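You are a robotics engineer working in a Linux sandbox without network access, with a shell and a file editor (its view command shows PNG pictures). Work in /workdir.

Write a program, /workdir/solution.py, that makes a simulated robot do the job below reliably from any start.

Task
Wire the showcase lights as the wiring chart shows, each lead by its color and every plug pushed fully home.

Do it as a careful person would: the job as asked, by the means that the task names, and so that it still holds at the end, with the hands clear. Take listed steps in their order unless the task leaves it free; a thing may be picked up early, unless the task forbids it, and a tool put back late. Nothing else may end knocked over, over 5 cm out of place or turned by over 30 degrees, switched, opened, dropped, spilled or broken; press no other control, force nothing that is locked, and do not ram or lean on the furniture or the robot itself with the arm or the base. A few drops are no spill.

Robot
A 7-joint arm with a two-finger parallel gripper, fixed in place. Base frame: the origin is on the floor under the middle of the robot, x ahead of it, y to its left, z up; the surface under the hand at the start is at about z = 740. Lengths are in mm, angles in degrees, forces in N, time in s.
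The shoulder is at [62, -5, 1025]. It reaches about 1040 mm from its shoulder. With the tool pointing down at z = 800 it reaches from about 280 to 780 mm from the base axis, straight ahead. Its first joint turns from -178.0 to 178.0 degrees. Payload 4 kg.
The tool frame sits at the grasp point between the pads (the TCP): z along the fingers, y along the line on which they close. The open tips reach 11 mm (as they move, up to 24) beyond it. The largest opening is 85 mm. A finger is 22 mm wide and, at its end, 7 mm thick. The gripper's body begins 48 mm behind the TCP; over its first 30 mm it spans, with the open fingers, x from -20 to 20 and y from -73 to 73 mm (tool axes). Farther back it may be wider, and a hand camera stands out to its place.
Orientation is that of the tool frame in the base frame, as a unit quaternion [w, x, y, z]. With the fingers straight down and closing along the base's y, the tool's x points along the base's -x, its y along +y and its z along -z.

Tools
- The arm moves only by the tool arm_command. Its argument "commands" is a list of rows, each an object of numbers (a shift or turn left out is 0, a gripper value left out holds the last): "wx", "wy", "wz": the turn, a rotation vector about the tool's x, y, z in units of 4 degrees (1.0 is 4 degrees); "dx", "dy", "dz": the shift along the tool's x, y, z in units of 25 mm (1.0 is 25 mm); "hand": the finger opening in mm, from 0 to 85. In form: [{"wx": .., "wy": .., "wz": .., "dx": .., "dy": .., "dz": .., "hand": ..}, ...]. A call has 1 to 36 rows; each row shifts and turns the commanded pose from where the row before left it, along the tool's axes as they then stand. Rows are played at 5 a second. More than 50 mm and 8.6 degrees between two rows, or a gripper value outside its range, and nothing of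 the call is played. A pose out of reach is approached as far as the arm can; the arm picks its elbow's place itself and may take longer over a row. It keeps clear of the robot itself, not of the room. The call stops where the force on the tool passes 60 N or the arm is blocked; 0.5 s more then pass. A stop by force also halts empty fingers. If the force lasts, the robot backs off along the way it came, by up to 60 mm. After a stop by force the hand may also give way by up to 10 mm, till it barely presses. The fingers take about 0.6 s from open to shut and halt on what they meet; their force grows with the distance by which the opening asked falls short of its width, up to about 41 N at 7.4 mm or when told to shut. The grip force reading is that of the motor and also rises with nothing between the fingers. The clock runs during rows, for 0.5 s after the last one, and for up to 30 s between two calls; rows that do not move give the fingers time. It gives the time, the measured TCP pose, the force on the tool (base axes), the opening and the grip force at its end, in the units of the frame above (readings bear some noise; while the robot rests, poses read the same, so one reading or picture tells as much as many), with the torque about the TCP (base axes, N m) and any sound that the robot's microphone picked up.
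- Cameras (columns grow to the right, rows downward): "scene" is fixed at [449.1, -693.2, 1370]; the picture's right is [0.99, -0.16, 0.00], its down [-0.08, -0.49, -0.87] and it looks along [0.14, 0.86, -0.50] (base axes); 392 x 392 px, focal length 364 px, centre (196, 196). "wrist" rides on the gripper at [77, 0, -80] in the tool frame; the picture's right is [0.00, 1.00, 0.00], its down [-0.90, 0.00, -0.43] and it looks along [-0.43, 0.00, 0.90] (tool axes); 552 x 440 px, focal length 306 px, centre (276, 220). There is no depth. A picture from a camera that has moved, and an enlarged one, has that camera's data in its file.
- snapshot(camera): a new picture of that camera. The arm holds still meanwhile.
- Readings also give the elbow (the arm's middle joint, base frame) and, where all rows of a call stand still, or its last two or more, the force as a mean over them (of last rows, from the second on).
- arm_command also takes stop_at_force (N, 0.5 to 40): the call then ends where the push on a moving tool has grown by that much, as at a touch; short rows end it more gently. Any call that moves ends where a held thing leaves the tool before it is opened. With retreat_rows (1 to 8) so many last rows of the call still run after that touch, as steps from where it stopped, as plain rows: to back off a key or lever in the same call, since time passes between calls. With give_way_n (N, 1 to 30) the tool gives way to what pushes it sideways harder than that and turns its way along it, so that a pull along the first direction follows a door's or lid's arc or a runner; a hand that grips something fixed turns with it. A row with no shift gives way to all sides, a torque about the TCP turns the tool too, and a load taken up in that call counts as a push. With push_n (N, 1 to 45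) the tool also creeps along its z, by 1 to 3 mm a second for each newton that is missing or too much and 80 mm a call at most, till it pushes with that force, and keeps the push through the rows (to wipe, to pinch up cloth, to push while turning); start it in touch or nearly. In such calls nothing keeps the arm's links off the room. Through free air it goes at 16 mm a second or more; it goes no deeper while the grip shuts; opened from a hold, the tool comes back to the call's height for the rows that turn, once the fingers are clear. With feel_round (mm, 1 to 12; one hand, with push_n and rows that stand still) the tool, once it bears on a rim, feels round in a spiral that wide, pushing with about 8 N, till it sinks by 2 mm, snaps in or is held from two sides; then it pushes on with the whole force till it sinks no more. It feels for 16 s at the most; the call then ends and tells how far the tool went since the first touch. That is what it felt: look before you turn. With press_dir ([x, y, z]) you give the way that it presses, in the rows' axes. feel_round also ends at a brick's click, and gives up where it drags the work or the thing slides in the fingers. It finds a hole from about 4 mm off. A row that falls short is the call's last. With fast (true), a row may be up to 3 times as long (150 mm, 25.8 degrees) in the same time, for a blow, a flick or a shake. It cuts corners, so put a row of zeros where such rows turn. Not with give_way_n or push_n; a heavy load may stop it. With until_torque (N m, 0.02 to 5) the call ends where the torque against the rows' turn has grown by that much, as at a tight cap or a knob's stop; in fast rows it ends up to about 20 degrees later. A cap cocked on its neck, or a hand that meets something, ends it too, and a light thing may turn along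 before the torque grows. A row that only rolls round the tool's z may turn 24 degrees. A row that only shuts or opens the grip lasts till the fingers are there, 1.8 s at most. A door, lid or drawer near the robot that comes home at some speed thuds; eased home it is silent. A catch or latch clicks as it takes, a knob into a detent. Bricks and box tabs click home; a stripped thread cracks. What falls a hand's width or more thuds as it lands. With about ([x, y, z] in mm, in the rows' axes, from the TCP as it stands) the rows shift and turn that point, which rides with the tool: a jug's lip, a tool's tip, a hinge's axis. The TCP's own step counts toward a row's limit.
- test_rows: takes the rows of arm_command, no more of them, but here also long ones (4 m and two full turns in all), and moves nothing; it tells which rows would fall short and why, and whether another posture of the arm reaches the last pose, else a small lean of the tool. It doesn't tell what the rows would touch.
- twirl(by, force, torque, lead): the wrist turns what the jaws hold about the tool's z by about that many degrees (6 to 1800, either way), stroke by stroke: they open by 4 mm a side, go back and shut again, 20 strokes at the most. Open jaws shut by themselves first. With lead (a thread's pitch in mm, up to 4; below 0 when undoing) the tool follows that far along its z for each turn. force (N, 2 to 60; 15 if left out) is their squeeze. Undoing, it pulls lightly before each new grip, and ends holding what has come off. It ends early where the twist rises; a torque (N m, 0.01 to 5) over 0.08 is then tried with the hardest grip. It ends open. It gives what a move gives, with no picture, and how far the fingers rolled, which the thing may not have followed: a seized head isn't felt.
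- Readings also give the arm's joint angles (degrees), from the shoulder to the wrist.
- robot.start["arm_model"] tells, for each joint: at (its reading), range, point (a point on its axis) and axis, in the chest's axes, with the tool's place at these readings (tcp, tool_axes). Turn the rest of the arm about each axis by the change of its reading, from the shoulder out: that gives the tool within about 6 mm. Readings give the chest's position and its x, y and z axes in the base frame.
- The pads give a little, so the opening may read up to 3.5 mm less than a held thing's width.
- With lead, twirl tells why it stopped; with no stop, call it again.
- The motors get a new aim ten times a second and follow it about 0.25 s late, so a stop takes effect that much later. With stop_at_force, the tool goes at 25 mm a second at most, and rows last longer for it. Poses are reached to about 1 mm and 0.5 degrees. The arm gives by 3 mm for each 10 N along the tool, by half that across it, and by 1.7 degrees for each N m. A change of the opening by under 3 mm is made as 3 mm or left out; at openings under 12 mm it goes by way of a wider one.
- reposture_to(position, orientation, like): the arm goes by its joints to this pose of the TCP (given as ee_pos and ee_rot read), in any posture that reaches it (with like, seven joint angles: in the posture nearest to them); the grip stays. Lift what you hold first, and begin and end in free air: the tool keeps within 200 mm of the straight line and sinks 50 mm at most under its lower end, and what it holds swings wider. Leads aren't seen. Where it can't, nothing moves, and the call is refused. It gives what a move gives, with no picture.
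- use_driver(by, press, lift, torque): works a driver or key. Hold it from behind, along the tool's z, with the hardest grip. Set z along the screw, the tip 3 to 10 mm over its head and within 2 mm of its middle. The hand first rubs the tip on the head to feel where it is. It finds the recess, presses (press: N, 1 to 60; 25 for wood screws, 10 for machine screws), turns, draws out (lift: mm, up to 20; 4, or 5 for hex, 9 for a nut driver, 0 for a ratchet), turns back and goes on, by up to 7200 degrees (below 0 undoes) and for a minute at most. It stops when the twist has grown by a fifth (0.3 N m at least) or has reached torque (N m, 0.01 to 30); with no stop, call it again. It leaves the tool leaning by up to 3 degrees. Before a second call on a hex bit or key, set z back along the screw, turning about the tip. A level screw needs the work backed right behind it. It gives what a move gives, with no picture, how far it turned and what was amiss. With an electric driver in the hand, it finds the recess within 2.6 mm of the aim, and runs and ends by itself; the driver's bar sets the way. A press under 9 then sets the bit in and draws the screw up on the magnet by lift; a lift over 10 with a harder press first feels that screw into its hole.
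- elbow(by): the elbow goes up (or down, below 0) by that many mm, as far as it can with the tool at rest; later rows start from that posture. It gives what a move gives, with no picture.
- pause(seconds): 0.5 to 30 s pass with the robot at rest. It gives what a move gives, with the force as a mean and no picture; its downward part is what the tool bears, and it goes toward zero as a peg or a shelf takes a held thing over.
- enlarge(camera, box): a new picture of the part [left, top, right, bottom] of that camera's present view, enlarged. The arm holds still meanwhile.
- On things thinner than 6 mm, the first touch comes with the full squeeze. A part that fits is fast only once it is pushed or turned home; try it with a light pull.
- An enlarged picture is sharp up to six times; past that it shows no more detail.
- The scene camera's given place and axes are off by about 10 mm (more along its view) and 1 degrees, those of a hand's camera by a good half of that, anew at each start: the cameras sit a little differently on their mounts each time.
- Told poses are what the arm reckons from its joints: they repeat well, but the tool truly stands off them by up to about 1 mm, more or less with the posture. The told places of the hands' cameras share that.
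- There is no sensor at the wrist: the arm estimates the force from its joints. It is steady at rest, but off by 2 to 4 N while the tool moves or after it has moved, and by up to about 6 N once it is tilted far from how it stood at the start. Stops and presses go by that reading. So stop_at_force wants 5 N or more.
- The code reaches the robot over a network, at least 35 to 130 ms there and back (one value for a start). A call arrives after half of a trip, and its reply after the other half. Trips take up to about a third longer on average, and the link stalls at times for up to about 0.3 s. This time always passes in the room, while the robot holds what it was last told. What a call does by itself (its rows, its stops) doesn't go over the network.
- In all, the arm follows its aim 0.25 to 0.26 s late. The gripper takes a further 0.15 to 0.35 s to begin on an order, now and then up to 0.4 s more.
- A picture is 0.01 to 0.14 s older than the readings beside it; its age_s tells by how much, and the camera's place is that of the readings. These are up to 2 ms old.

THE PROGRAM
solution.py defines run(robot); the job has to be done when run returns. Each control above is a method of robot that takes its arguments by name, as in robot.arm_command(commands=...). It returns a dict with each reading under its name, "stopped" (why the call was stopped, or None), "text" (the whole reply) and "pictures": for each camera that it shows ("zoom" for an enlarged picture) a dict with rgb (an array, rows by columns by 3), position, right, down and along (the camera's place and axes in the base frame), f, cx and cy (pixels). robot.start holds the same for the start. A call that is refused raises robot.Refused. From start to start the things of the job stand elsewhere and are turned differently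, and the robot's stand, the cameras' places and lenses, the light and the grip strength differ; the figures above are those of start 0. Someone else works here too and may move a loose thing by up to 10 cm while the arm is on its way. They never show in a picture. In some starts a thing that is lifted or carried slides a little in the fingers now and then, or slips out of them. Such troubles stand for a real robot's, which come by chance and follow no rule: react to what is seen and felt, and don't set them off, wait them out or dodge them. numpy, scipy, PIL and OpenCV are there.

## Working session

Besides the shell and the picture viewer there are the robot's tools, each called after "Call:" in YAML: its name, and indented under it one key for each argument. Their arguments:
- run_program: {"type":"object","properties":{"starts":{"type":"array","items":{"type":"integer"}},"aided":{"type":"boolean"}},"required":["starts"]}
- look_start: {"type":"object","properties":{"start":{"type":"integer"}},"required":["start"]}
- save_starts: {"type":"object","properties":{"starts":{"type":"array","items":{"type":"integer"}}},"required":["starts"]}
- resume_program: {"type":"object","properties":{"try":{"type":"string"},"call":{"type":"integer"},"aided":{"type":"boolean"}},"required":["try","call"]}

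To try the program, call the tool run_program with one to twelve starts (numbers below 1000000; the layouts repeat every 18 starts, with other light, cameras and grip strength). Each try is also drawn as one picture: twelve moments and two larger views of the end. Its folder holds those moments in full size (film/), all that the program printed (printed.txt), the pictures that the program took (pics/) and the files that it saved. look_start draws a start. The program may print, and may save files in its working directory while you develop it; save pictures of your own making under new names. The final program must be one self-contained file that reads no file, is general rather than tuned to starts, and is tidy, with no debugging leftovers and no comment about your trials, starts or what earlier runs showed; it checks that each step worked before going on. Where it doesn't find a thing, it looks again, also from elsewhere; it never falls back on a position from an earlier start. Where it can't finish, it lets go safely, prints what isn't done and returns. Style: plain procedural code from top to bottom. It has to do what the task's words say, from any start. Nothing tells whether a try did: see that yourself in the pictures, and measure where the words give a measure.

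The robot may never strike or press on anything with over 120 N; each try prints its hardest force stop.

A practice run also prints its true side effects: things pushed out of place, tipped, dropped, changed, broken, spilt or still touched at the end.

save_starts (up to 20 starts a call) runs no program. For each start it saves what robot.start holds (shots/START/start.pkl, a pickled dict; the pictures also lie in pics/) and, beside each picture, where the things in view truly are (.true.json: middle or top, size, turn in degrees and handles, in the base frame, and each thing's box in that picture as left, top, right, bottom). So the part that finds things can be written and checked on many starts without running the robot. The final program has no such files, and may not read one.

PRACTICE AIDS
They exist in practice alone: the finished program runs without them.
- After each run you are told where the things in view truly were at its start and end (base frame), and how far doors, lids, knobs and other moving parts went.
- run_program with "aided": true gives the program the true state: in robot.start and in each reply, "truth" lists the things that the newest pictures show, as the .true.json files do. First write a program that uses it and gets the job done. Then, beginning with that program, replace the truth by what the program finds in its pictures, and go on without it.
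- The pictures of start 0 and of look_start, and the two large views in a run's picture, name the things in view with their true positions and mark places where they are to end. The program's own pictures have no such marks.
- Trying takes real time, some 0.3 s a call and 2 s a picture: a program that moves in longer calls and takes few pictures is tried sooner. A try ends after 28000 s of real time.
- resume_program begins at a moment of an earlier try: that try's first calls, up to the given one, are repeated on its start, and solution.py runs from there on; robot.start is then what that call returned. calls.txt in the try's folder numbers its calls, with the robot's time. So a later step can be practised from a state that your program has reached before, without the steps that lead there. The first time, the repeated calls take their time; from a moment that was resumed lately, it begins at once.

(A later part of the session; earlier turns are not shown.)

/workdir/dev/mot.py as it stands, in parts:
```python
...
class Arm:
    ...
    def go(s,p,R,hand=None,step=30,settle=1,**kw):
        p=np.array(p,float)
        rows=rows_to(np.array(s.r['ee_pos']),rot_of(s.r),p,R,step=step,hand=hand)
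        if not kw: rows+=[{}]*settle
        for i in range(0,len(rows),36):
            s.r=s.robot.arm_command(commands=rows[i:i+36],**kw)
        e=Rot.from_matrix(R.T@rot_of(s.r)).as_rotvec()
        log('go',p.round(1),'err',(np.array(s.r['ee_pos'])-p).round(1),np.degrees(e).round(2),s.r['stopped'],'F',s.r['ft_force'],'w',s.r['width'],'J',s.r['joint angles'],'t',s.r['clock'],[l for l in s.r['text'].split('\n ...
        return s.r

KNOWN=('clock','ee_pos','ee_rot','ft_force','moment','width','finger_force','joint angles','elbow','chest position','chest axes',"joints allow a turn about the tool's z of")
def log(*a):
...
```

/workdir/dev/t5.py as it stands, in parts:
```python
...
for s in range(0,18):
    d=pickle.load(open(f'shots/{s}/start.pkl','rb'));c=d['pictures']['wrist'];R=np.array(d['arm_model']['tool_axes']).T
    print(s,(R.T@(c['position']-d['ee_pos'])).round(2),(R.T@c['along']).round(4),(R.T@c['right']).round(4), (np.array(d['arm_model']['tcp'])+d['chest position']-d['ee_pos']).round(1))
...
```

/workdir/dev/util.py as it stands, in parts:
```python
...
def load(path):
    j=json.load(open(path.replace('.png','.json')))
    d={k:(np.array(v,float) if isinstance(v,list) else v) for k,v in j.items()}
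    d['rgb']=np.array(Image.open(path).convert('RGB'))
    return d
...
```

View /workdir/view/a.png

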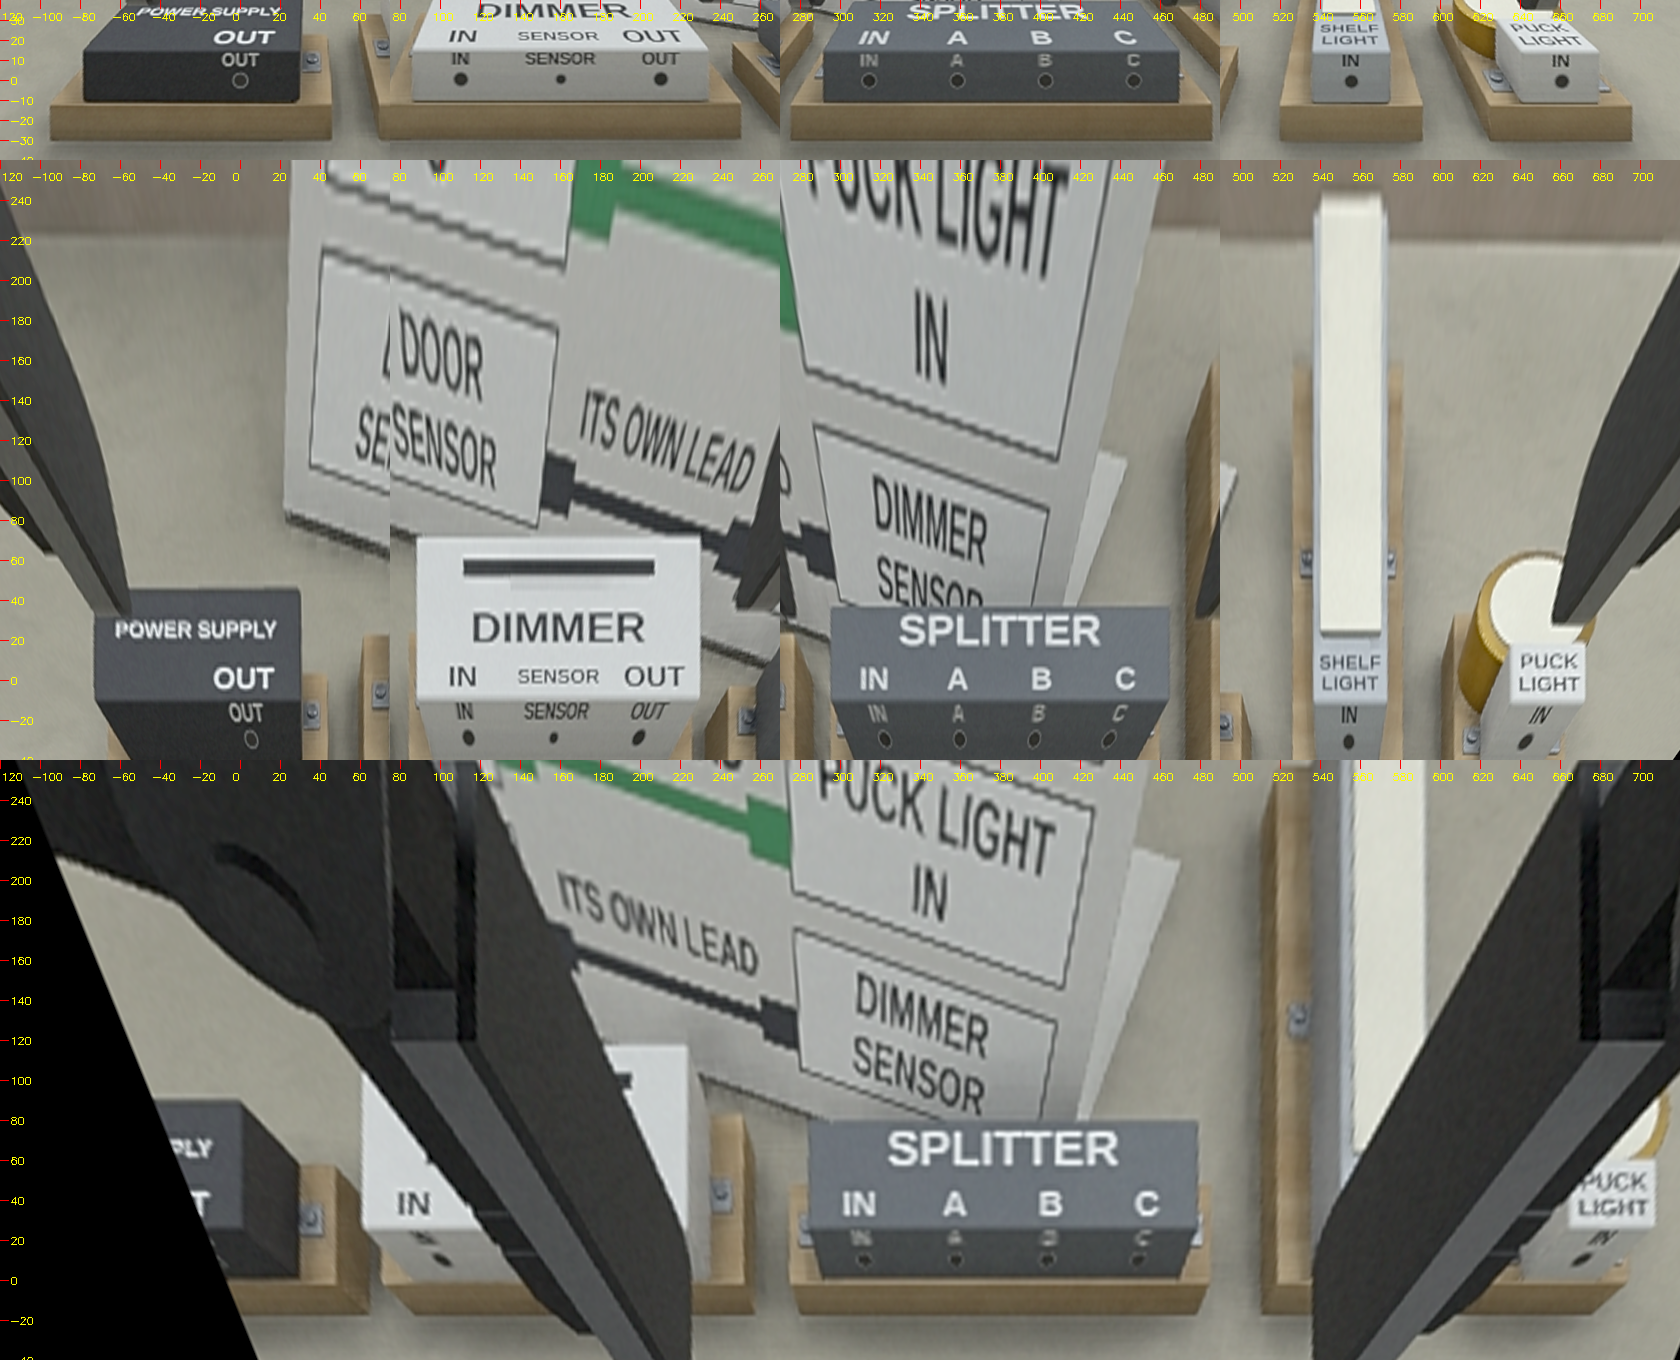

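```bash
cd /workdir; cat > dev/p1.py <<'EOF'
"""Wire the showcase lights: find the sockets, then plug in each lead by its color."""
from types import SimpleNamespace

import cv2
import numpy as np
from scipy.optimize import least_squares
from scipy.spatial.transform import Rotation

# The devices stand in one row. Row frame: origin at the power supply's socket,
# u to the right along the row, v into the sockets, w up.
# Socket: (u, radius of its hole, grey level of the face round it)
SOCKETS = {
    "power supply OUT": (0, 3.3, 15), "dimmer IN": (110, 3.3, 98),
    "dimmer SENSOR": (160, 2.2, 98), "dimmer OUT": (210, 3.3, 98),
    "splitter IN": (314, 3.3, 36), "splitter A": (358, 3.3, 36),
    "splitter B": (402, 3.3, 36), "splitter C": (446, 3.3, 36),
    "shelf light IN": (555, 3.3, 88), "puck light IN": (660, 3.3, 100),
}
# Device: (left end, right end, depth, grey level of its top, of its face)
DEVICES = [(-78, 30, 60, 45, 15), (86, 234, 86, 180, 98), (292, 469, 50, 80, 36),
           (536, 574, 240, 190, 88), (641, 679, 80, 190, 100)]
BENCH_W, BOARD_W, DEVICE_TOP_W = -32.3, -10.5, 15.0

UP = np.array([0.0, 0.0, 1.0])
CAMERA_AT = np.array([77.0, 0.0, -81.7])
CAMERA_AXES = np.array([[0, -0.9027, -0.4303], [1, 0, 0], [0, -0.4303, 0.9027]])
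WRIST_LENGTH, ARM_REACH = 310.0, 700.0


# ---------------------------------------------------------------- geometry

def turn(axis, degrees):
    return Rotation.from_euler(axis, degrees, degrees=True).as_matrix()


def tool_axes(heading, pitch=0.0, roll=0.0):
    """Fingers down, camera behind; pitch leans them ahead, roll to the left."""
    return turn("z", heading) @ turn("x", roll) @ turn("y", -pitch) @ np.diag([-1.0, 1.0, -1.0])


def to_base(row, points):
    return row[:3] + np.asarray(points, float) @ turn("z", row[3] - 90).T


def to_row(row, points):
    return (np.asarray(points, float) - row[:3]) @ turn("z", row[3] - 90)


def view_of(picture, mount=np.zeros(6)):
    """A picture with its camera's pose, corrected by the mount's shift and turn."""
    axes = np.column_stack([picture["right"], picture["down"], picture["along"]])
    return SimpleNamespace(
        rgb=picture["rgb"], f=picture["f"], centre=np.array([picture["cx"], picture["cy"]]),
        at=picture["position"] + axes @ mount[:3],
        axes=axes @ Rotation.from_rotvec(mount[3:], degrees=True).as_matrix())


def in_tool(picture):
    """The same wrist picture with its camera's pose given in the tool frame."""
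    right, down, along = CAMERA_AXES.T
    return dict(picture, position=CAMERA_AT, right=right, down=down, along=along)


def project(view, points):
    local = (points - view.at) @ view.axes
    return view.centre + view.f * local[..., :2] / np.maximum(local[..., 2:], 1e-3)


def rays(view, pixels):
    flat = (pixels - view.centre) / view.f
    ways = np.concatenate([flat, np.ones_like(flat[..., :1])], -1) @ view.axes.T
    return ways / np.linalg.norm(ways, axis=-1, keepdims=True)


def sample(image, pixels, outside=np.nan):
    grid = np.clip(pixels - 0.5, -9, 9999).astype(np.float32)
    return cv2.remap(image, grid[..., 0], grid[..., 1], cv2.INTER_LINEAR,
                     borderMode=cv2.BORDER_CONSTANT, borderValue=(outside,) * 3)


def grey(rgb):
    return rgb.astype(np.float32).mean(axis=2)


def lattice(*steps):
    return np.stack(np.meshgrid(*steps, indexing="ij"), -1).reshape(-1, len(steps))


def around(half, step):
    return np.arange(-half, half + step / 2, step)


# ---------------------------------------------------------------- moving

def pose(job):
    w, x, y, z = job.reading["ee_rot"]
    return np.array(job.reading["ee_pos"]), Rotation.from_quat([x, y, z, w]).as_matrix()


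def rows_between(start, goal, step):
    (p0, axes), (p1, goal_axes) = start, goal
    twist = Rotation.from_matrix(axes.T @ goal_axes).as_rotvec(degrees=True)
    count = int(max(1, np.ceil(np.linalg.norm(p1 - p0) / step), np.ceil(np.linalg.norm(twist) / 7)))
    rows = []
    for _ in range(count):
        values = np.r_[axes.T @ (p1 - p0) / count / 25, twist / count / 4]
        rows.append(dict(zip(("dx", "dy", "dz", "wx", "wy", "wz"), map(float, values))))
        axes = axes @ Rotation.from_rotvec(twist / count, degrees=True).as_matrix()
    return rows


def play(job, rows, **options):
    for first in range(0, len(rows), 36):
        job.reading = job.robot.arm_command(commands=rows[first:first + 36], **options)
        if job.reading["stopped"]:
            return False
    return True


def move(job, *waypoints, hand=None, step=30):
    """Go through the (position, axes) waypoints and settle; True if the last one was reached."""
    path = [pose(job), *waypoints]
    rows = [r for a, b in zip(path, path[1:]) for r in rows_between(a, b, step)] + [{}, {}]
    if hand is not None:
        rows[0]["hand"] = float(hand)
    return play(job, rows) and np.linalg.norm(pose(job)[0] - path[-1][0]) < 4


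def photo(job):
    return job.robot.snapshot(camera="wrist")["pictures"]["wrist"]


# ---------------------------------------------------------------- the row of devices

def row_pattern():
    """Points on and before the devices (row frame) with their grey level and brownness."""
    points, looks = [], []

    def add(us, vs, ws, level, brown=0.0):
        block = lattice(us, vs, ws)
        points.append(block)
        looks.append(np.tile([np.log(level), brown], (len(block), 1)))

    for left, right, depth, top, face in DEVICES:
        us = np.linspace(left + 5, right - 5, (right - left) // 16 + 1)
        add(us, np.linspace(6, depth - 6, depth // 40 + 2), [DEVICE_TOP_W], top)
        add(us, [0], [-4], face)
        add(np.r_[left - 10, us, right + 10], [-2], [-21], 70, 0.5)
        add([left - 9, right + 9], [5, 15], [BOARD_W], 100, 0.5)
        add(np.r_[left - 25, us, right + 25], [-28], [BENCH_W], 115, 0.17)
    return np.concatenate(points), np.concatenate(looks)


def row_scores(views, yaw, origins, blur):
    """How well the pattern of the row matches the views, for each origin at this yaw."""
    points, looks = row_pattern()
    places = origins[:, None] + points @ turn("z", yaw - 90).T
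    total = np.zeros(len(origins))
    for view in views:
        seen = sample(view.features[blur], project(view, places))
        valid = np.isfinite(seen[..., 0])
        count = valid.sum(1) + 1e-6
        seen = np.nan_to_num(seen)
        for channel in (0, 1):
            a, b = seen[..., channel], valid * looks[:, channel]
            sa, sb = a.sum(1), b.sum(1)
            spread = ((a * a).sum(1) - sa * sa / count + 0.003 * len(points)) \
                * ((b * b).sum(1) - sb * sb / count + 0.003 * len(points))
            total += ((a * b).sum(1) - sa * sb / count) / np.sqrt(spread) * np.sqrt(count / len(points))
    return total / (2 * len(views))


def add_row_features(view, hidden=None):
    logs = np.log(view.rgb.astype(np.float32) + 8)
    image = np.dstack([logs.mean(axis=2), logs[..., 0] - logs[..., 2]])
    view.features = {blur: cv2.GaussianBlur(image, (0, 0), blur) for blur in (1, 2)}
    if hidden is not None:
        for features in view.features.values():
            features[hidden] = np.nan
    return view


def polish_row(views, row, half, step, half_yaw, step_yaw):
    middle = np.array([300.0, 0.0, 0.0])
    best = (-1.0, row)
    for yaw in row[3] + around(half_yaw, step_yaw):
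        origin = to_base(row, middle) - turn("z", yaw - 90) @ middle
        origins = origin + lattice(around(half, step), around(half, step), [0])
        scores = row_scores(views, yaw, origins, 1)
        best = max(best, (scores.max(), np.r_[origins[scores.argmax()], yaw]), key=lambda b: b[0])
    return best


def search_row(views, bench_z=740.0):
    """The best place for the row anywhere round the robot, with its sockets towards it."""
    places = lattice(np.arange(-620, 100, 16.0), np.arange(400, 760, 12.0), [bench_z - BENCH_W])
    found = []
    for yaw in np.arange(-180, 180, 3.0):
        origins = places @ turn("z", yaw - 90).T
        middles = project(views[0], origins + turn("z", yaw - 90) @ [300, 0, 0])
        origins = origins[((middles > 0) & (middles < views[0].rgb.shape[1::-1])).all(1)]
        if len(origins):
            scores = row_scores(views, yaw, origins, 2)
            found.append((scores.max(), np.r_[origins[scores.argmax()], yaw]))
    found.sort(key=lambda f: -f[0])
    return max((polish_row(views, row, 16, 4, 3, 1) for _, row in found[:6]), key=lambda f: f[0])


# ---------------------------------------------------------------- the hand camera's mount

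def finger_outline(width):
    """Points on the open pads' outline, each with a partner 0.4 mm inside it (tool frame)."""
    arc = np.radians(np.arange(10, 90, 10))
    edge = [(-11, z, -1, 0) for z in np.arange(-14, 4, 1.5)] + [(x, 9.3, 0, 1) for x in np.arange(-6, 7, 1.5)]
    edge += [(-6 - 5 * np.cos(a), 4.3 + 5 * np.sin(a), -np.cos(a), np.sin(a)) for a in arc]
    points = [(x, width / 2, z, nx, 0, nz) for x, z, nx, nz in edge]
    points += [(9.86, width / 2 + y, 7.47, 0.77, 0, 0.64) for y in np.arange(0.5, 6.6, 0.5)]
    points = np.array(points)
    points = np.concatenate([points, points * [1, -1, 1, 1, -1, 1]])
    return points[:, :3], points[:, 3:]


def fit_mount_shift(pictures, width, mount):
    """Shift of the camera that lays the pads' known outline on the fingers in the pictures."""
    brightest = np.max([grey(p["rgb"]) for p in pictures], axis=0)
    view = view_of(in_tool(pictures[0]), np.r_[0, 0, 0, mount[3:]])
    image = np.minimum(brightest, 0.85 * np.median(brightest[:200]))
    points, normals = finger_outline(width)
    shift = np.zeros(3)
    for half, step, gap, blur in ((15, 1.0, 1.6, 1.5), (2, 0.25, 0.8, 0.8), (0.4, 0.08, 0.6, 0.6)):
        shifts = shift + lattice(*[around(half, step)] * 3)
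        moved = points - (shifts @ CAMERA_AXES.T)[:, None]
        smooth = cv2.GaussianBlur(image, (0, 0), blur)
        contrast = sample(smooth, project(view, moved + gap * normals), 0) \
            - sample(smooth, project(view, moved - gap * normals), 0)
        shift = shifts[contrast.mean(1).argmax()]
    return shift, contrast.mean(1).max() / np.median(image[:200])


def behind_fingers(picture, mount, width, margin=1.0):
    """Mask of the pixels in which the gripper may hide the room."""
    view = view_of(in_tool(picture), mount)
    height, breadth = picture["rgb"].shape[:2]
    ways = rays(view, np.dstack(np.meshgrid(np.arange(breadth), np.arange(height))) + 0.5)
    ahead = np.minimum(ways[..., 0], -1e-6)
    near, far = (view.at + ways * ((x - view.at[0]) / ahead)[..., None] for x in (11, -11))
    beyond = near[..., 2] > finger_reach(width) - 4.2 + margin
    between = (np.maximum(abs(near[..., 1]), abs(far[..., 1])) < width / 2 - margin) & (far[..., 2] > -22)
    return ~(beyond | between)


def finger_reach(width):
    """How far the finger tips stand beyond the TCP."""
    return float(np.interp(width, [0, 13, 28, 40, 60, 85], [24.0, 24.0, 23.4, 22.2, 18.8, 11.0]))


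# ---------------------------------------------------------------- sockets

def find_socket(view, row, name, near, window):
    """Pixel of the socket's middle within `window` mm of `near` (row frame), and its match."""
    _, radius, level = SOCKETS[name]
    step = 0.2
    us = around(window + 6, step)
    face = near + np.dstack([*np.meshgrid(us, -us), np.zeros((len(us), len(us)))])[..., [0, 2, 1]]
    image = sample(grey(view.rgb), project(view, to_base(row, face)), 0)
    distance = np.hypot(*np.meshgrid(around(6, step), around(6, step)))
    ring = 27 + 61 * np.clip((distance - radius) / step + 0.5, 0, 1) \
        + (level - 88) * np.clip((distance - radius - 0.7) / step + 0.5, 0, 1)
    blur = max(0.15, 0.7 * np.linalg.norm(to_base(row, near) - view.at) / view.f)
    ring = cv2.GaussianBlur(ring.astype(np.float32), (0, 0), blur / step, borderType=cv2.BORDER_REPLICATE)
    match = cv2.matchTemplate(image, ring, cv2.TM_CCOEFF_NORMED)
    i, j = np.unravel_index(match.argmax(), match.shape)
    if not (0 < i < len(match) - 1 and 0 < j < len(match) - 1):
        return None, 0.0
    di, dj = ((a - c) / (2 * (a - 2 * b + c) - 1e-9) for a, b, c in (match[i - 1:i + 2, j], match[i, j - 1:j + 2]))
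    middle = near + [(j + dj) * step - window, 0, window - (i + di) * step]
    return project(view, to_base(row, middle)), float(match[i, j])


def fit_sockets(job, pictures, window):
    """Fit the row, each socket and the camera's turn to the sockets seen in the pictures."""
    names = list(SOCKETS)
    nominal = np.array([[SOCKETS[name][0], 0.0, 0.0] for name in names])
    hidden = behind_fingers(pictures[0], job.mount, 85, margin=3)
    sightings = []
    for k, picture in enumerate(pictures):
        view = view_of(picture, job.mount)
        for s, name in enumerate(names):
            x, y = project(view, to_base(job.row, job.sockets[name])).astype(int)
            if 25 < x < hidden.shape[1] - 25 and 25 < y < hidden.shape[0] - 25 and not hidden[y + 8, x]:
                pixel, match = find_socket(view, job.row, name, job.sockets[name], window)
                if match > 0.68:
                    sightings.append((k, s, *pixel))
    if len(sightings) < 10:
        return dict.fromkeys(names, 0)
    sightings = np.array(sightings)
    shot, socket = sightings[:, :2].astype(int).T

    def misfit(x):
        places = to_base(x[:4], nominal + x[7:37].reshape(-1, 3))
        slack = x[37:].reshape(-1, 3)
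        pixels = np.zeros((len(sightings), 2))
        for k, picture in enumerate(pictures):
            view = view_of(picture, np.r_[job.mount[:3], x[4:7]])
            pixels[shot == k] = project(view, places[socket[shot == k]] - slack[k])
        return np.r_[(pixels - sightings[:, 2:]).ravel() / 0.25, x[4:7] / 0.7, x[7:37] / job.socket_sd, x[37:] / 0.4]

    first = np.r_[job.row, job.mount[3:], np.zeros(30 + 3 * len(pictures))]
    fit = least_squares(misfit, first, loss="soft_l1", max_nfev=40)
    fit = least_squares(misfit, fit.x, loss="cauchy", f_scale=2, max_nfev=40)
    job.row, job.mount = fit.x[:4], np.r_[job.mount[:3], fit.x[4:7]]
    job.sockets = dict(zip(names, nominal + fit.x[7:37].reshape(-1, 3)))
    good = abs(fit.fun[:2 * len(sightings)].reshape(-1, 2)).max(1) < 4
    job.dbg = (len(sightings), int(good.sum()), float(np.sqrt(np.mean(fit.fun[:2 * len(sightings)].reshape(-1, 2)[good] ** 2)) * .25), fit.x[37:].std())
    return {name: int((good & (socket == s)).sum()) for s, name in enumerate(names)}
EOF
cat > dev/t8.py <<'EOF'
import sys,pickle,time; sys.path.insert(0,'dev')
from p1 import *
np.set_printoptions(suppress=True,linewidth=160)
for s in range(18):
    d=pickle.load(open(f'shots/{s}/start.pkl','rb'))
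    t=time.time()
    v=add_row_features(view_of(d['pictures']['scene']))
    sc,row=search_row([v])
    w=d['pictures']['wrist']
    sh,q=fit_mount_shift([w],d['width'],np.zeros(6))
    m=np.r_[sh,0,0,0]
    v2=add_row_features(view_of(w,m),behind_fingers(w,m,85))
    sc2,row2=search_row([v2])
    print(s,round(sc,2),row.round(0),round(sc2,2),row2.round(0),sh.round(1),round(q,2),round(time.time()-t,1))
EOF
python3 dev/t8.py
```

```text
0 0.82 [459. 418. 772.  44.] 0.49 [459. 378. 772.  45.] [ 2.8  6.2 14.4] 0.5 2.2
1 0.77 [414. 413. 772.  45.] 0.65 [425. 416. 772.  45.] [-2.6  1.6 -5.5] 0.37 2.5
2 0.72 [421. 479. 772.  44.] 0.77 [423. 482. 772.  45.] [ 0.6 -2.2  4.5] 0.48 1.9
3 0.77 [367. 477. 772.  46.] 0.71 [354. 483. 772.  45.] [-2.3  5.7 -0.9] 0.38 1.7
4 0.77 [434. 438. 772.  44.] 0.65 [434. 410. 772.  45.] [ 0.   3.7 -4.5] 0.37 2.2
5 0.75 [544.  44. 772.   0.] 0.52 [516.  36. 772.   3.] [4.8 1.1 5.4] 0.47 2.3
6 0.82 [438. 484. 772.  45.] 0.78 [421. 480. 772.  45.] [1.  3.  3.8] 0.32 2.0
7 0.83 [477. 409. 772.  45.] 0.65 [500. 408. 772.  44.] [ 4.1 -6.8 -5.9] 0.36 2.0
8 0.85 [441. 398. 772.  45.] 0.8 [456. 374. 772.  46.] [ 0.3 -3.3  4.6] 0.3 2.5
9 0.85 [ 88. 539. 772.  91.] 0.71 [ 60. 544. 772.  90.] [-1.  -2.  -3.1] 0.36 2.4
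10 0.82 [460. 430. 772.  44.] 0.67 [459. 450. 772.  45.] [ 4.2 -0.1 -4.6] 0.46 2.2
11 0.75 [370. 439. 772.  45.] 0.68 [390. 446. 772.  45.] [ 0.1 -1.7 -6.5] 0.28 1.8
12 0.8 [470. 412. 772.  46.] 0.81 [454. 454. 772.  45.] [ 8.3 -0.7  6.8] 0.54 2.2
13 0.84 [422. 490. 772.  45.] 0.64 [417. 484. 772.  45.] [-5.2  3.3 -0.1] 0.44 2.1
14 0.79 [430. 403. 772.  45.] 0.65 [426. 408. 772.  46.] [ 2.9  3.8 -5.3] 0.34 2.2
15 0.82 [539. -36. 772.   1.] 0.67 [544.  -8. 772.   0.] [ 2.3  2.2 -7.6] 0.44 2.4
16 0.81 [485. 409. 772.  45.] 0.65 [499. 411. 772.  45.] [-0.3  0.6  1.2] 0.36 2.3
17 0.85 [450. 386. 772.  46.] 0.76 [453. 381. 772.  45.] [-1.2  2.  10.1] 0.43 2.1
```

```bash
cd /workdir; cat > dev/p2.py <<'EOF'


# ---------------------------------------------------------------- getting ready

def in_reach(job, position, axes):
    return np.linalg.norm(position - WRIST_LENGTH * axes[:, 2] - job.shoulder) <= ARM_REACH


def over_row(job, point, heading=0.0, pitch=0.0):
    """Tool pose at a point of the row frame, leaned no more than the arm's reach demands."""
    position = to_base(job.row, point)
    leans = sorted(lattice(np.arange(0, 31, 5), around(35, 5)), key=np.linalg.norm)
    choices = [tool_axes(job.row[3] + heading, pitch + more, roll) for more, roll in leans]
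    return position, next((axes for axes in choices if in_reach(job, position, axes)), choices[0])


def take_posture(job):
    """Bring the arm before the row with its wrist flipped, where the hand can turn both ways."""
    position, axes = over_row(job, [230, -170, 270])
    move(job, (position, pose(job)[1]), hand=85)
    offset = position - job.shoulder
    azimuth = np.degrees(np.arctan2(offset[1], offset[0]))
    hand_turn = (job.row[3] - azimuth + 180) % 360 - 180
    x, y, z, w = map(float, Rotation.from_matrix(axes).as_quat())
    for like in ([azimuth + 15, 20, 25, 90, 165, -75, hand_turn + 15],
                 [azimuth, 20, 0, 90, 0, 75, hand_turn - 180]):
        try:
            job.reading = job.robot.reposture_to(position=position.tolist(), orientation=[w, x, y, z],
                                                 like=[float(angle) for angle in like])
            return True
        except job.robot.Refused as e:
            print('refused', e)
            continue
    return move(job, (position, axes))


def survey(job):
    """Measure the camera's mount and every socket from pictures along the row."""
    pictures = []
    for point, heading, pitch in (([330, -190, 200], 0, 15), ([560, -130, 130], 0, 20), ([600, -95, 90], -15, 25),
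                                  ([400, -95, 90], 12, 25), ([300, -95, 90], -15, 20), ([150, -95, 90], 12, 25),
                                  ([30, -95, 90], 0, 20), ([90, -170, 180], 0, 15)):
        move(job, over_row(job, point, heading, pitch), hand=85)
        pictures.append(photo(job))
    width = job.reading["width"]
    job.mount[:3], q = fit_mount_shift(pictures, width, job.mount)
    hidden = behind_fingers(pictures[0], job.mount, width, margin=3)
    views = [add_row_features(view_of(picture, job.mount), hidden) for picture in pictures]
    row0 = job.row
    s, job.row = polish_row(views, job.row, 48, 6, 4, 1)
    s, job.row = polish_row(views, job.row, 6, 2, 1, 0.33)
    print('coarse', row0.round(1), job.row.round(1), round(s, 2), job.mount.round(2), round(q, 2))
    for window in (9, 4, 3):
        counts = fit_sockets(job, pictures, window)
        job.mount[:3], _ = fit_mount_shift(pictures, width, job.mount)
    print('fit', job.row.round(2), job.mount.round(2), list(counts.values()), np.round(job.dbg, 2))
    print('dev', (np.array(list(job.sockets.values())) - [[s[0], 0, 0] for s in SOCKETS.values()]).round(1).T.tolist())
    print('dist', np.linalg.norm((to_base(job.row, list(job.sockets.values())) - job.shoulder)[:, :2], axis=1).round())


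def run(robot):
    start = robot.start
    model = start["arm_model"]["point"]
    job = SimpleNamespace(robot=robot, reading=start, mount=np.zeros(6), socket_sd=3.0,
                          shoulder=np.array(start["chest position"]) + [model[0][0], model[0][1], model[1][2]],
                          sockets={name: np.array([s[0], 0.0, 0.0]) for name, s in SOCKETS.items()})
    score, job.row = search_row([add_row_features(view_of(start["pictures"]["scene"]))])
    take_posture(job)
    print('posture', job.reading['joint angles'], job.reading['clock'])
    survey(job)
    robot.enlarge(camera='scene', box=chart_box(job))

def chart_box(job):
    v = view_of(job.robot.start['pictures']['scene'])
    px = project(v, to_base(job.row, lattice([0, 500], [80, 260], [-30, 240])))
    lo, hi = np.clip(px.min(0), 0, 392), np.clip(px.max(0), 0, 392)
    return [int(lo[0]), int(lo[1]), int(hi[0]), int(hi[1])]
EOF
cat > dev/wrap.py <<'EOF'
import sys,pickle,builtins,traceback,time
import numpy as np
sys.path.insert(0,'/workdir/dev')
np.set_printoptions(suppress=True,linewidth=200)
class Rec:
    def __init__(s,robot):
        s._r=robot; s.start=robot.start; s.Refused=robot.Refused; s.calls=[]; s.truth=robot.start.get('truth')
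    def __getattr__(s,name):
        f=getattr(s._r,name)
        def g(**kw):
            r=f(**kw)
            if 'truth' in r: s.truth=r['truth']
            k={a:b for a,b in r.items() if a!='pictures'}
            k['pictures']={n:{a:b for a,b in p.items() if a!='rgb'} for n,p in r.get('pictures',{}).items()}
            s.calls.append((name,kw,k))
            return r
        return g
def run_logged(mod,robot):
    rec=Rec(robot)
    f=open('log.txt','a')
    def p(*a,**k):
        builtins.print(f'[{len(rec.calls)}]',*a,file=f); f.flush()
    mod.print=p
    t=time.time()
    try: mod.run(rec)
    except Exception:
        p(traceback.format_exc()); print('CRASH',traceback.format_exc()[-600:])
    p('real time',round(time.time()-t))
    pickle.dump(rec.calls,open('calls.pkl','wb'))
EOF
cat dev/p1.py dev/p2.py > dev/main.py
cat > solution.py <<'EOF'
import sys
sys.path.insert(0,'/workdir/dev')
import wrap, main
def run(robot):
    wrap.run_logged(main,robot)
EOF
```

```text
(no output)
```

Call:
run_program:
  starts: [0,4,9]
  aided: true

```text
start 0: the program ran to its end; ended at 28 s after 20 calls; force stops 0; side effects: none; picture: runs/007_start0/film.png
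truly, at the start (base frame, mm): red lead middle [440.0, 119.0, 744.0]; red plug middle [492.0, 209.0, 746.0], turned -48.0 degrees; red plug middle [535.0, 162.0, 746.0], turned -48.0 degrees; blue lead middle [527.0, 86.0, 744.0]; blue plug middle [593.0, 166.0, 746.0], turned -57.0 degrees; blue plug middle [627.0, 112.0, 746.0], turned -57.0 degrees; yellow lead middle [576.0, -85.0, 744.0]; yellow plug middle [658.0, -21.0, 746.0], turned -70.0 degrees; yellow plug middle [680.0, -82.0, 746.0], turned -70.0 degrees; green lead middle [691.0, -80.0, 744.0]; green plug middle [713.0, 22.0, 746.0], turned -30.0 degrees; green plug middle [769.0, -11.0, 746.0], turned -30.0 degrees; sensor lead middle [331.0, 250.0, 743.0]; black plug middle [465.0, 277.0, 746.0], turned -39.0 degrees
truly, at the end (base frame, mm): red lead middle [440.0, 119.0, 744.0]; red plug middle [492.0, 209.0, 746.0], turned -48.0 degrees; red plug middle [535.0, 162.0, 746.0], turned -48.0 degrees; blue lead middle [527.0, 86.0, 744.0]; blue plug middle [593.0, 166.0, 746.0], turned -57.0 degrees; blue plug middle [627.0, 112.0, 746.0], turned -57.0 degrees; yellow lead middle [576.0, -85.0, 744.0]; yellow plug middle [658.0, -21.0, 746.0], turned -70.0 degrees; yellow plug middle [680.0, -82.0, 746.0], turned -70.0 degrees; green lead middle [691.0, -80.0, 744.0]; green plug middle [713.0, 22.0, 746.0], turned -30.0 degrees; green plug middle [769.0, -11.0, 746.0], turned -30.0 degrees; sensor lead middle [331.0, 250.0, 743.0]; black plug middle [465.0, 277.0, 746.0], turned -39.0 degrees; wiring chart middle [804.0, 325.0, 873.0], turned -55.0 degrees

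start 4: the program ran to its end; ended at 38 s after 20 calls; force stops 0; side effects: none; picture: runs/007_start4/film.png
truly, at the start (base frame, mm): red lead middle [427.0, 204.0, 744.0]; red plug middle [491.0, 286.0, 746.0], turned -56.0 degrees; red plug middle [527.0, 233.0, 746.0], turned -56.0 degrees; blue lead middle [454.0, 69.0, 744.0]; blue plug middle [517.0, 152.0, 746.0], turned -55.0 degrees; blue plug middle [553.0, 100.0, 747.0], turned -55.0 degrees; yellow lead middle [563.0, 87.0, 743.0]; yellow plug middle [613.0, 181.0, 746.0], turned -77.0 degrees; yellow plug middle [627.0, 119.0, 746.0], turned -77.0 degrees; green lead middle [733.0, -176.0, 744.0]; green plug middle [716.0, -74.0, 746.0], turned -8.0 degrees; green plug middle [779.0, -83.0, 746.0], turned -8.0 degrees; sensor lead middle [291.0, 290.0, 743.0]; black plug middle [424.0, 322.0, 746.0], turned -45.0 degrees
truly, at the end (base frame, mm): red lead middle [427.0, 204.0, 744.0]; red plug middle [491.0, 286.0, 746.0], turned -56.0 degrees; red plug middle [527.0, 233.0, 746.0], turned -56.0 degrees; blue lead middle [454.0, 69.0, 744.0]; blue plug middle [517.0, 152.0, 746.0], turned -55.0 degrees; blue plug middle [553.0, 100.0, 747.0], turned -55.0 degrees; yellow lead middle [563.0, 87.0, 743.0]; yellow plug middle [613.0, 181.0, 746.0], turned -77.0 degrees; yellow plug middle [627.0, 119.0, 746.0], turned -77.0 degrees; green lead middle [733.0, -176.0, 744.0]; green plug middle [716.0, -74.0, 746.0], turned -8.0 degrees; green plug middle [779.0, -83.0, 746.0], turned -8.0 degrees; sensor lead middle [291.0, 290.0, 743.0]; black plug middle [424.0, 322.0, 746.0], turned -45.0 degrees

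start 9: the program ran to its end; ended at 35 s after 19 calls; force stops 0; side effects: none; picture: runs/007_start9/film.png
truly, at the start (base frame, mm): red lead middle [286.0, 393.0, 744.0]; red plug middle [216.0, 471.0, 746.0], turned 24.0 degrees; red plug middle [274.0, 497.0, 746.0], turned 24.0 degrees; blue lead middle [301.0, 257.0, 743.0]; blue plug middle [237.0, 340.0, 746.0], turned 20.0 degrees; blue plug middle [297.0, 362.0, 746.0], turned 20.0 degrees; yellow lead middle [400.0, 374.0, 744.0]; yellow plug middle [422.0, 476.0, 746.0], turned -30.0 degrees; yellow plug middle [477.0, 444.0, 746.0], turned -30.0 degrees; green lead middle [589.0, 346.0, 744.0]; green plug middle [624.0, 444.0, 746.0], turned -38.0 degrees; green plug middle [675.0, 405.0, 746.0], turned -38.0 degrees; sensor lead middle [51.0, 362.0, 743.0]; black plug middle [125.0, 479.0, 746.0], turned -5.0 degrees; wiring chart middle [298.0, 756.0, 873.0], turned 3.0 degrees
truly, at the end (base frame, mm): red lead middle [286.0, 393.0, 744.0]; red plug middle [216.0, 471.0, 746.0], turned 24.0 degrees; red plug middle [274.0, 497.0, 746.0], turned 24.0 degrees; blue lead middle [301.0, 257.0, 743.0]; blue plug middle [237.0, 340.0, 746.0], turned 20.0 degrees; blue plug middle [297.0, 362.0, 746.0], turned 20.0 degrees; yellow lead middle [400.0, 374.0, 744.0]; yellow plug middle [422.0, 476.0, 746.0], turned -30.0 degrees; yellow plug middle [477.0, 444.0, 746.0], turned -30.0 degrees; green lead middle [589.0, 346.0, 744.0]; green plug middle [624.0, 444.0, 746.0], turned -38.0 degrees; green plug middle [675.0, 405.0, 746.0], turned -38.0 degrees; sensor lead middle [51.0, 362.0, 743.0]; black plug middle [125.0, 479.0, 746.0], turned -5.0 degrees; wiring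 chart middle [298.0, 756.0, 873.0], turned 3.0 degrees
```

```bash
cd /workdir; for d in runs/007_*; do echo $d; cat $d/log.txt | cut -c1-300; done
```

```text
runs/007_start0
[1] refused it found no way there; nothing moved
[2] posture [21.8, 20.9, 7.2, 81.4, -2.6, 78.1, -150.6] 7.0
[18] coarse [459.  418.  772.3  44. ] [458.5 377.6 772.3  44.7] 0.54 [ 2.67  6.25 14.58  0.    0.    0.  ] 0.56
[18] fit [459.12 376.04 772.01  45.11] [ 2.84  6.59 14.42  0.3  -0.15 -0.19] [3, 4, 6, 5, 5, 4, 3, 4, 3, 2] [39.   39.    0.03  0.13]
[18] dev [[0.6, 0.2, 0.1, -0.0, -0.1, -0.2, -0.2, -0.2, -0.0, -0.2], [-0.1, -0.0, -0.0, 0.0, -0.0, 0.0, 0.2, 0.1, 0.2, -0.3], [0.5, 0.4, 0.3, 0.2, 0.1, -0.0, -0.2, -0.2, -0.6, -0.3]]
[18] dist [548. 563. 576. 593. 640. 664. 690. 717. 792. 871.]
[19] real time 18
runs/007_start4
[1] refused it found no way there; nothing moved
[2] posture [23.5, 18.3, 4.3, 85.0, -1.3, 76.7, -155.2] 18.2
[18] coarse [433.6 437.8 772.3  44. ] [429.9 412.1 772.3  45. ] 0.52 [ 0.    3.67 -4.25  0.    0.    0.  ] 0.43
[18] fit [426.94 411.71 771.85  45.  ] [ 0.17  4.92 -4.5   0.67 -0.13 -0.17] [3, 4, 5, 4, 4, 5, 3, 4, 3, 2] [37.   37.    0.04  0.12]
[18] dev [[-0.0, 0.0, 0.0, -0.0, 0.0, 0.0, -0.0, -0.0, 0.1, -0.1], [0.1, -0.1, -0.2, 0.1, -0.1, -0.0, 0.0, 0.2, 0.2, -0.2], [-0.1, -0.0, 0.0, -0.1, -0.0, 0.0, 0.0, -0.1, -0.0, 0.3]]
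[18] dist [552. 556. 565. 579. 619. 640. 663. 689. 760. 835.]
[19] real time 23
runs/007_start9
[2] posture [72.1, 21.2, 25.2, 82.4, 171.0, -78.3, 44.3] 15.2
[18] coarse [ 88.  538.8 772.3  91. ] [ 58.  541.8 772.3  89.7] 0.55 [-1.   -2.24 -2.67  0.    0.    0.  ] 0.43
[18] fit [ 59.6  542.82 772.12  90.08] [-1.08 -2.58 -2.67 -0.2   0.05 -0.  ] [2, 4, 4, 5, 5, 4, 3, 3, 4, 3] [37.   37.    0.04  0.14]
[18] dev [[0.2, -0.1, -0.1, -0.1, -0.0, -0.1, -0.1, -0.0, 0.0, 0.2], [-0.5, 0.3, 0.2, 0.3, 0.0, 0.0, -0.2, -0.3, 0.0, 0.1], [0.7, -0.1, -0.1, -0.1, -0.0, 0.0, 0.1, 0.1, -0.2, -0.4]]
[18] dist [542. 554. 566. 582. 627. 650. 675. 703. 777. 855.]
[19] real time 21
```

```bash
cd /workdir; cat > dev/t9.py <<'EOF'
import sys,pickle,time,json; sys.path.insert(0,'dev')
from p1 import *
np.set_printoptions(suppress=True,linewidth=160)
D={}
for s in range(18):
    d=pickle.load(open(f'shots/{s}/start.pkl','rb'))
    v=add_row_features(view_of(d['pictures']['scene']))
    sc,row=search_row([v])
    w=d['pictures']['wrist']
    sh,q=fit_mount_shift([w],d['width'],np.zeros(6))
    m=np.r_[sh,0,0,0]
    hid=behind_fingers(w,m,85,3)
    v2=add_row_features(view_of(w,m),hid)
    _,row=polish_row([v2],row,48,4,2,1)
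    rgb=w['rgb'].astype(np.float32)
    def med(P):
        px=project(v2,P).astype(int); ok=(px>=0).all(1)&(px<[552,440]).all(1); px=px[ok]; px=px[~hid[px[:,1],px[:,0]]]
        return np.median(rgb[px[:,1],px[:,0]],0) if len(px)>3 else None
    bench=med(to_base(row,lattice(np.arange(-100,700,10),np.arange(-240,-30,10),[BENCH_W])))
    D.setdefault('bench',[]).append(bench)
    for nm,P in (('wood face',lattice(np.arange(290,470,5),[-2],[-20])),('wood top',lattice([78,242,284,478,528],[5,10],[BOARD_W]))):
        c=med(to_base(row,P))
        if c is not None: D.setdefault(nm,[]).append(c/bench)
    for t in json.load(open(f'shots/{s}/pics/000_wrist.true.json'))['things']:
        if 'plug' in t['name']:
            c=med(np.array(t['centre'])+lattice([-1,0,1],[-1,0,1],[3]))
            if c is not None: D.setdefault(t['name'],[]).append(c/bench)
for k,v in D.items():
    v=np.array(v); print(k,len(v),np.percentile(v,[5,50,95],axis=0).round(2).tolist())
EOF
python3 dev/t9.py
```

```text
bench 18 [[114.85, 111.0, 95.85], [128.5, 124.0, 109.5], [157.15, 155.3, 135.3]]
wood face 18 [[0.47, 0.39, 0.29], [0.51, 0.43, 0.31], [0.56, 0.48, 0.37]]
wood top 18 [[0.74, 0.65, 0.53], [0.83, 0.75, 0.62], [0.92, 0.82, 0.67]]
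red plug 34 [[1.12, 0.44, 0.48], [1.17, 0.5, 0.54], [1.22, 0.53, 0.59]]
blue plug 30 [[0.34, 0.57, 1.17], [0.43, 0.67, 1.39], [0.47, 0.71, 1.43]]
yellow plug 22 [[1.23, 1.06, 0.39], [1.38, 1.19, 0.5], [1.42, 1.23, 0.57]]
green plug 15 [[0.18, 0.44, 0.26], [0.47, 0.93, 0.71], [0.51, 0.97, 0.75]]
black plug 16 [[0.4, 0.43, 0.51], [0.44, 0.46, 0.54], [0.46, 0.48, 0.58]]
```

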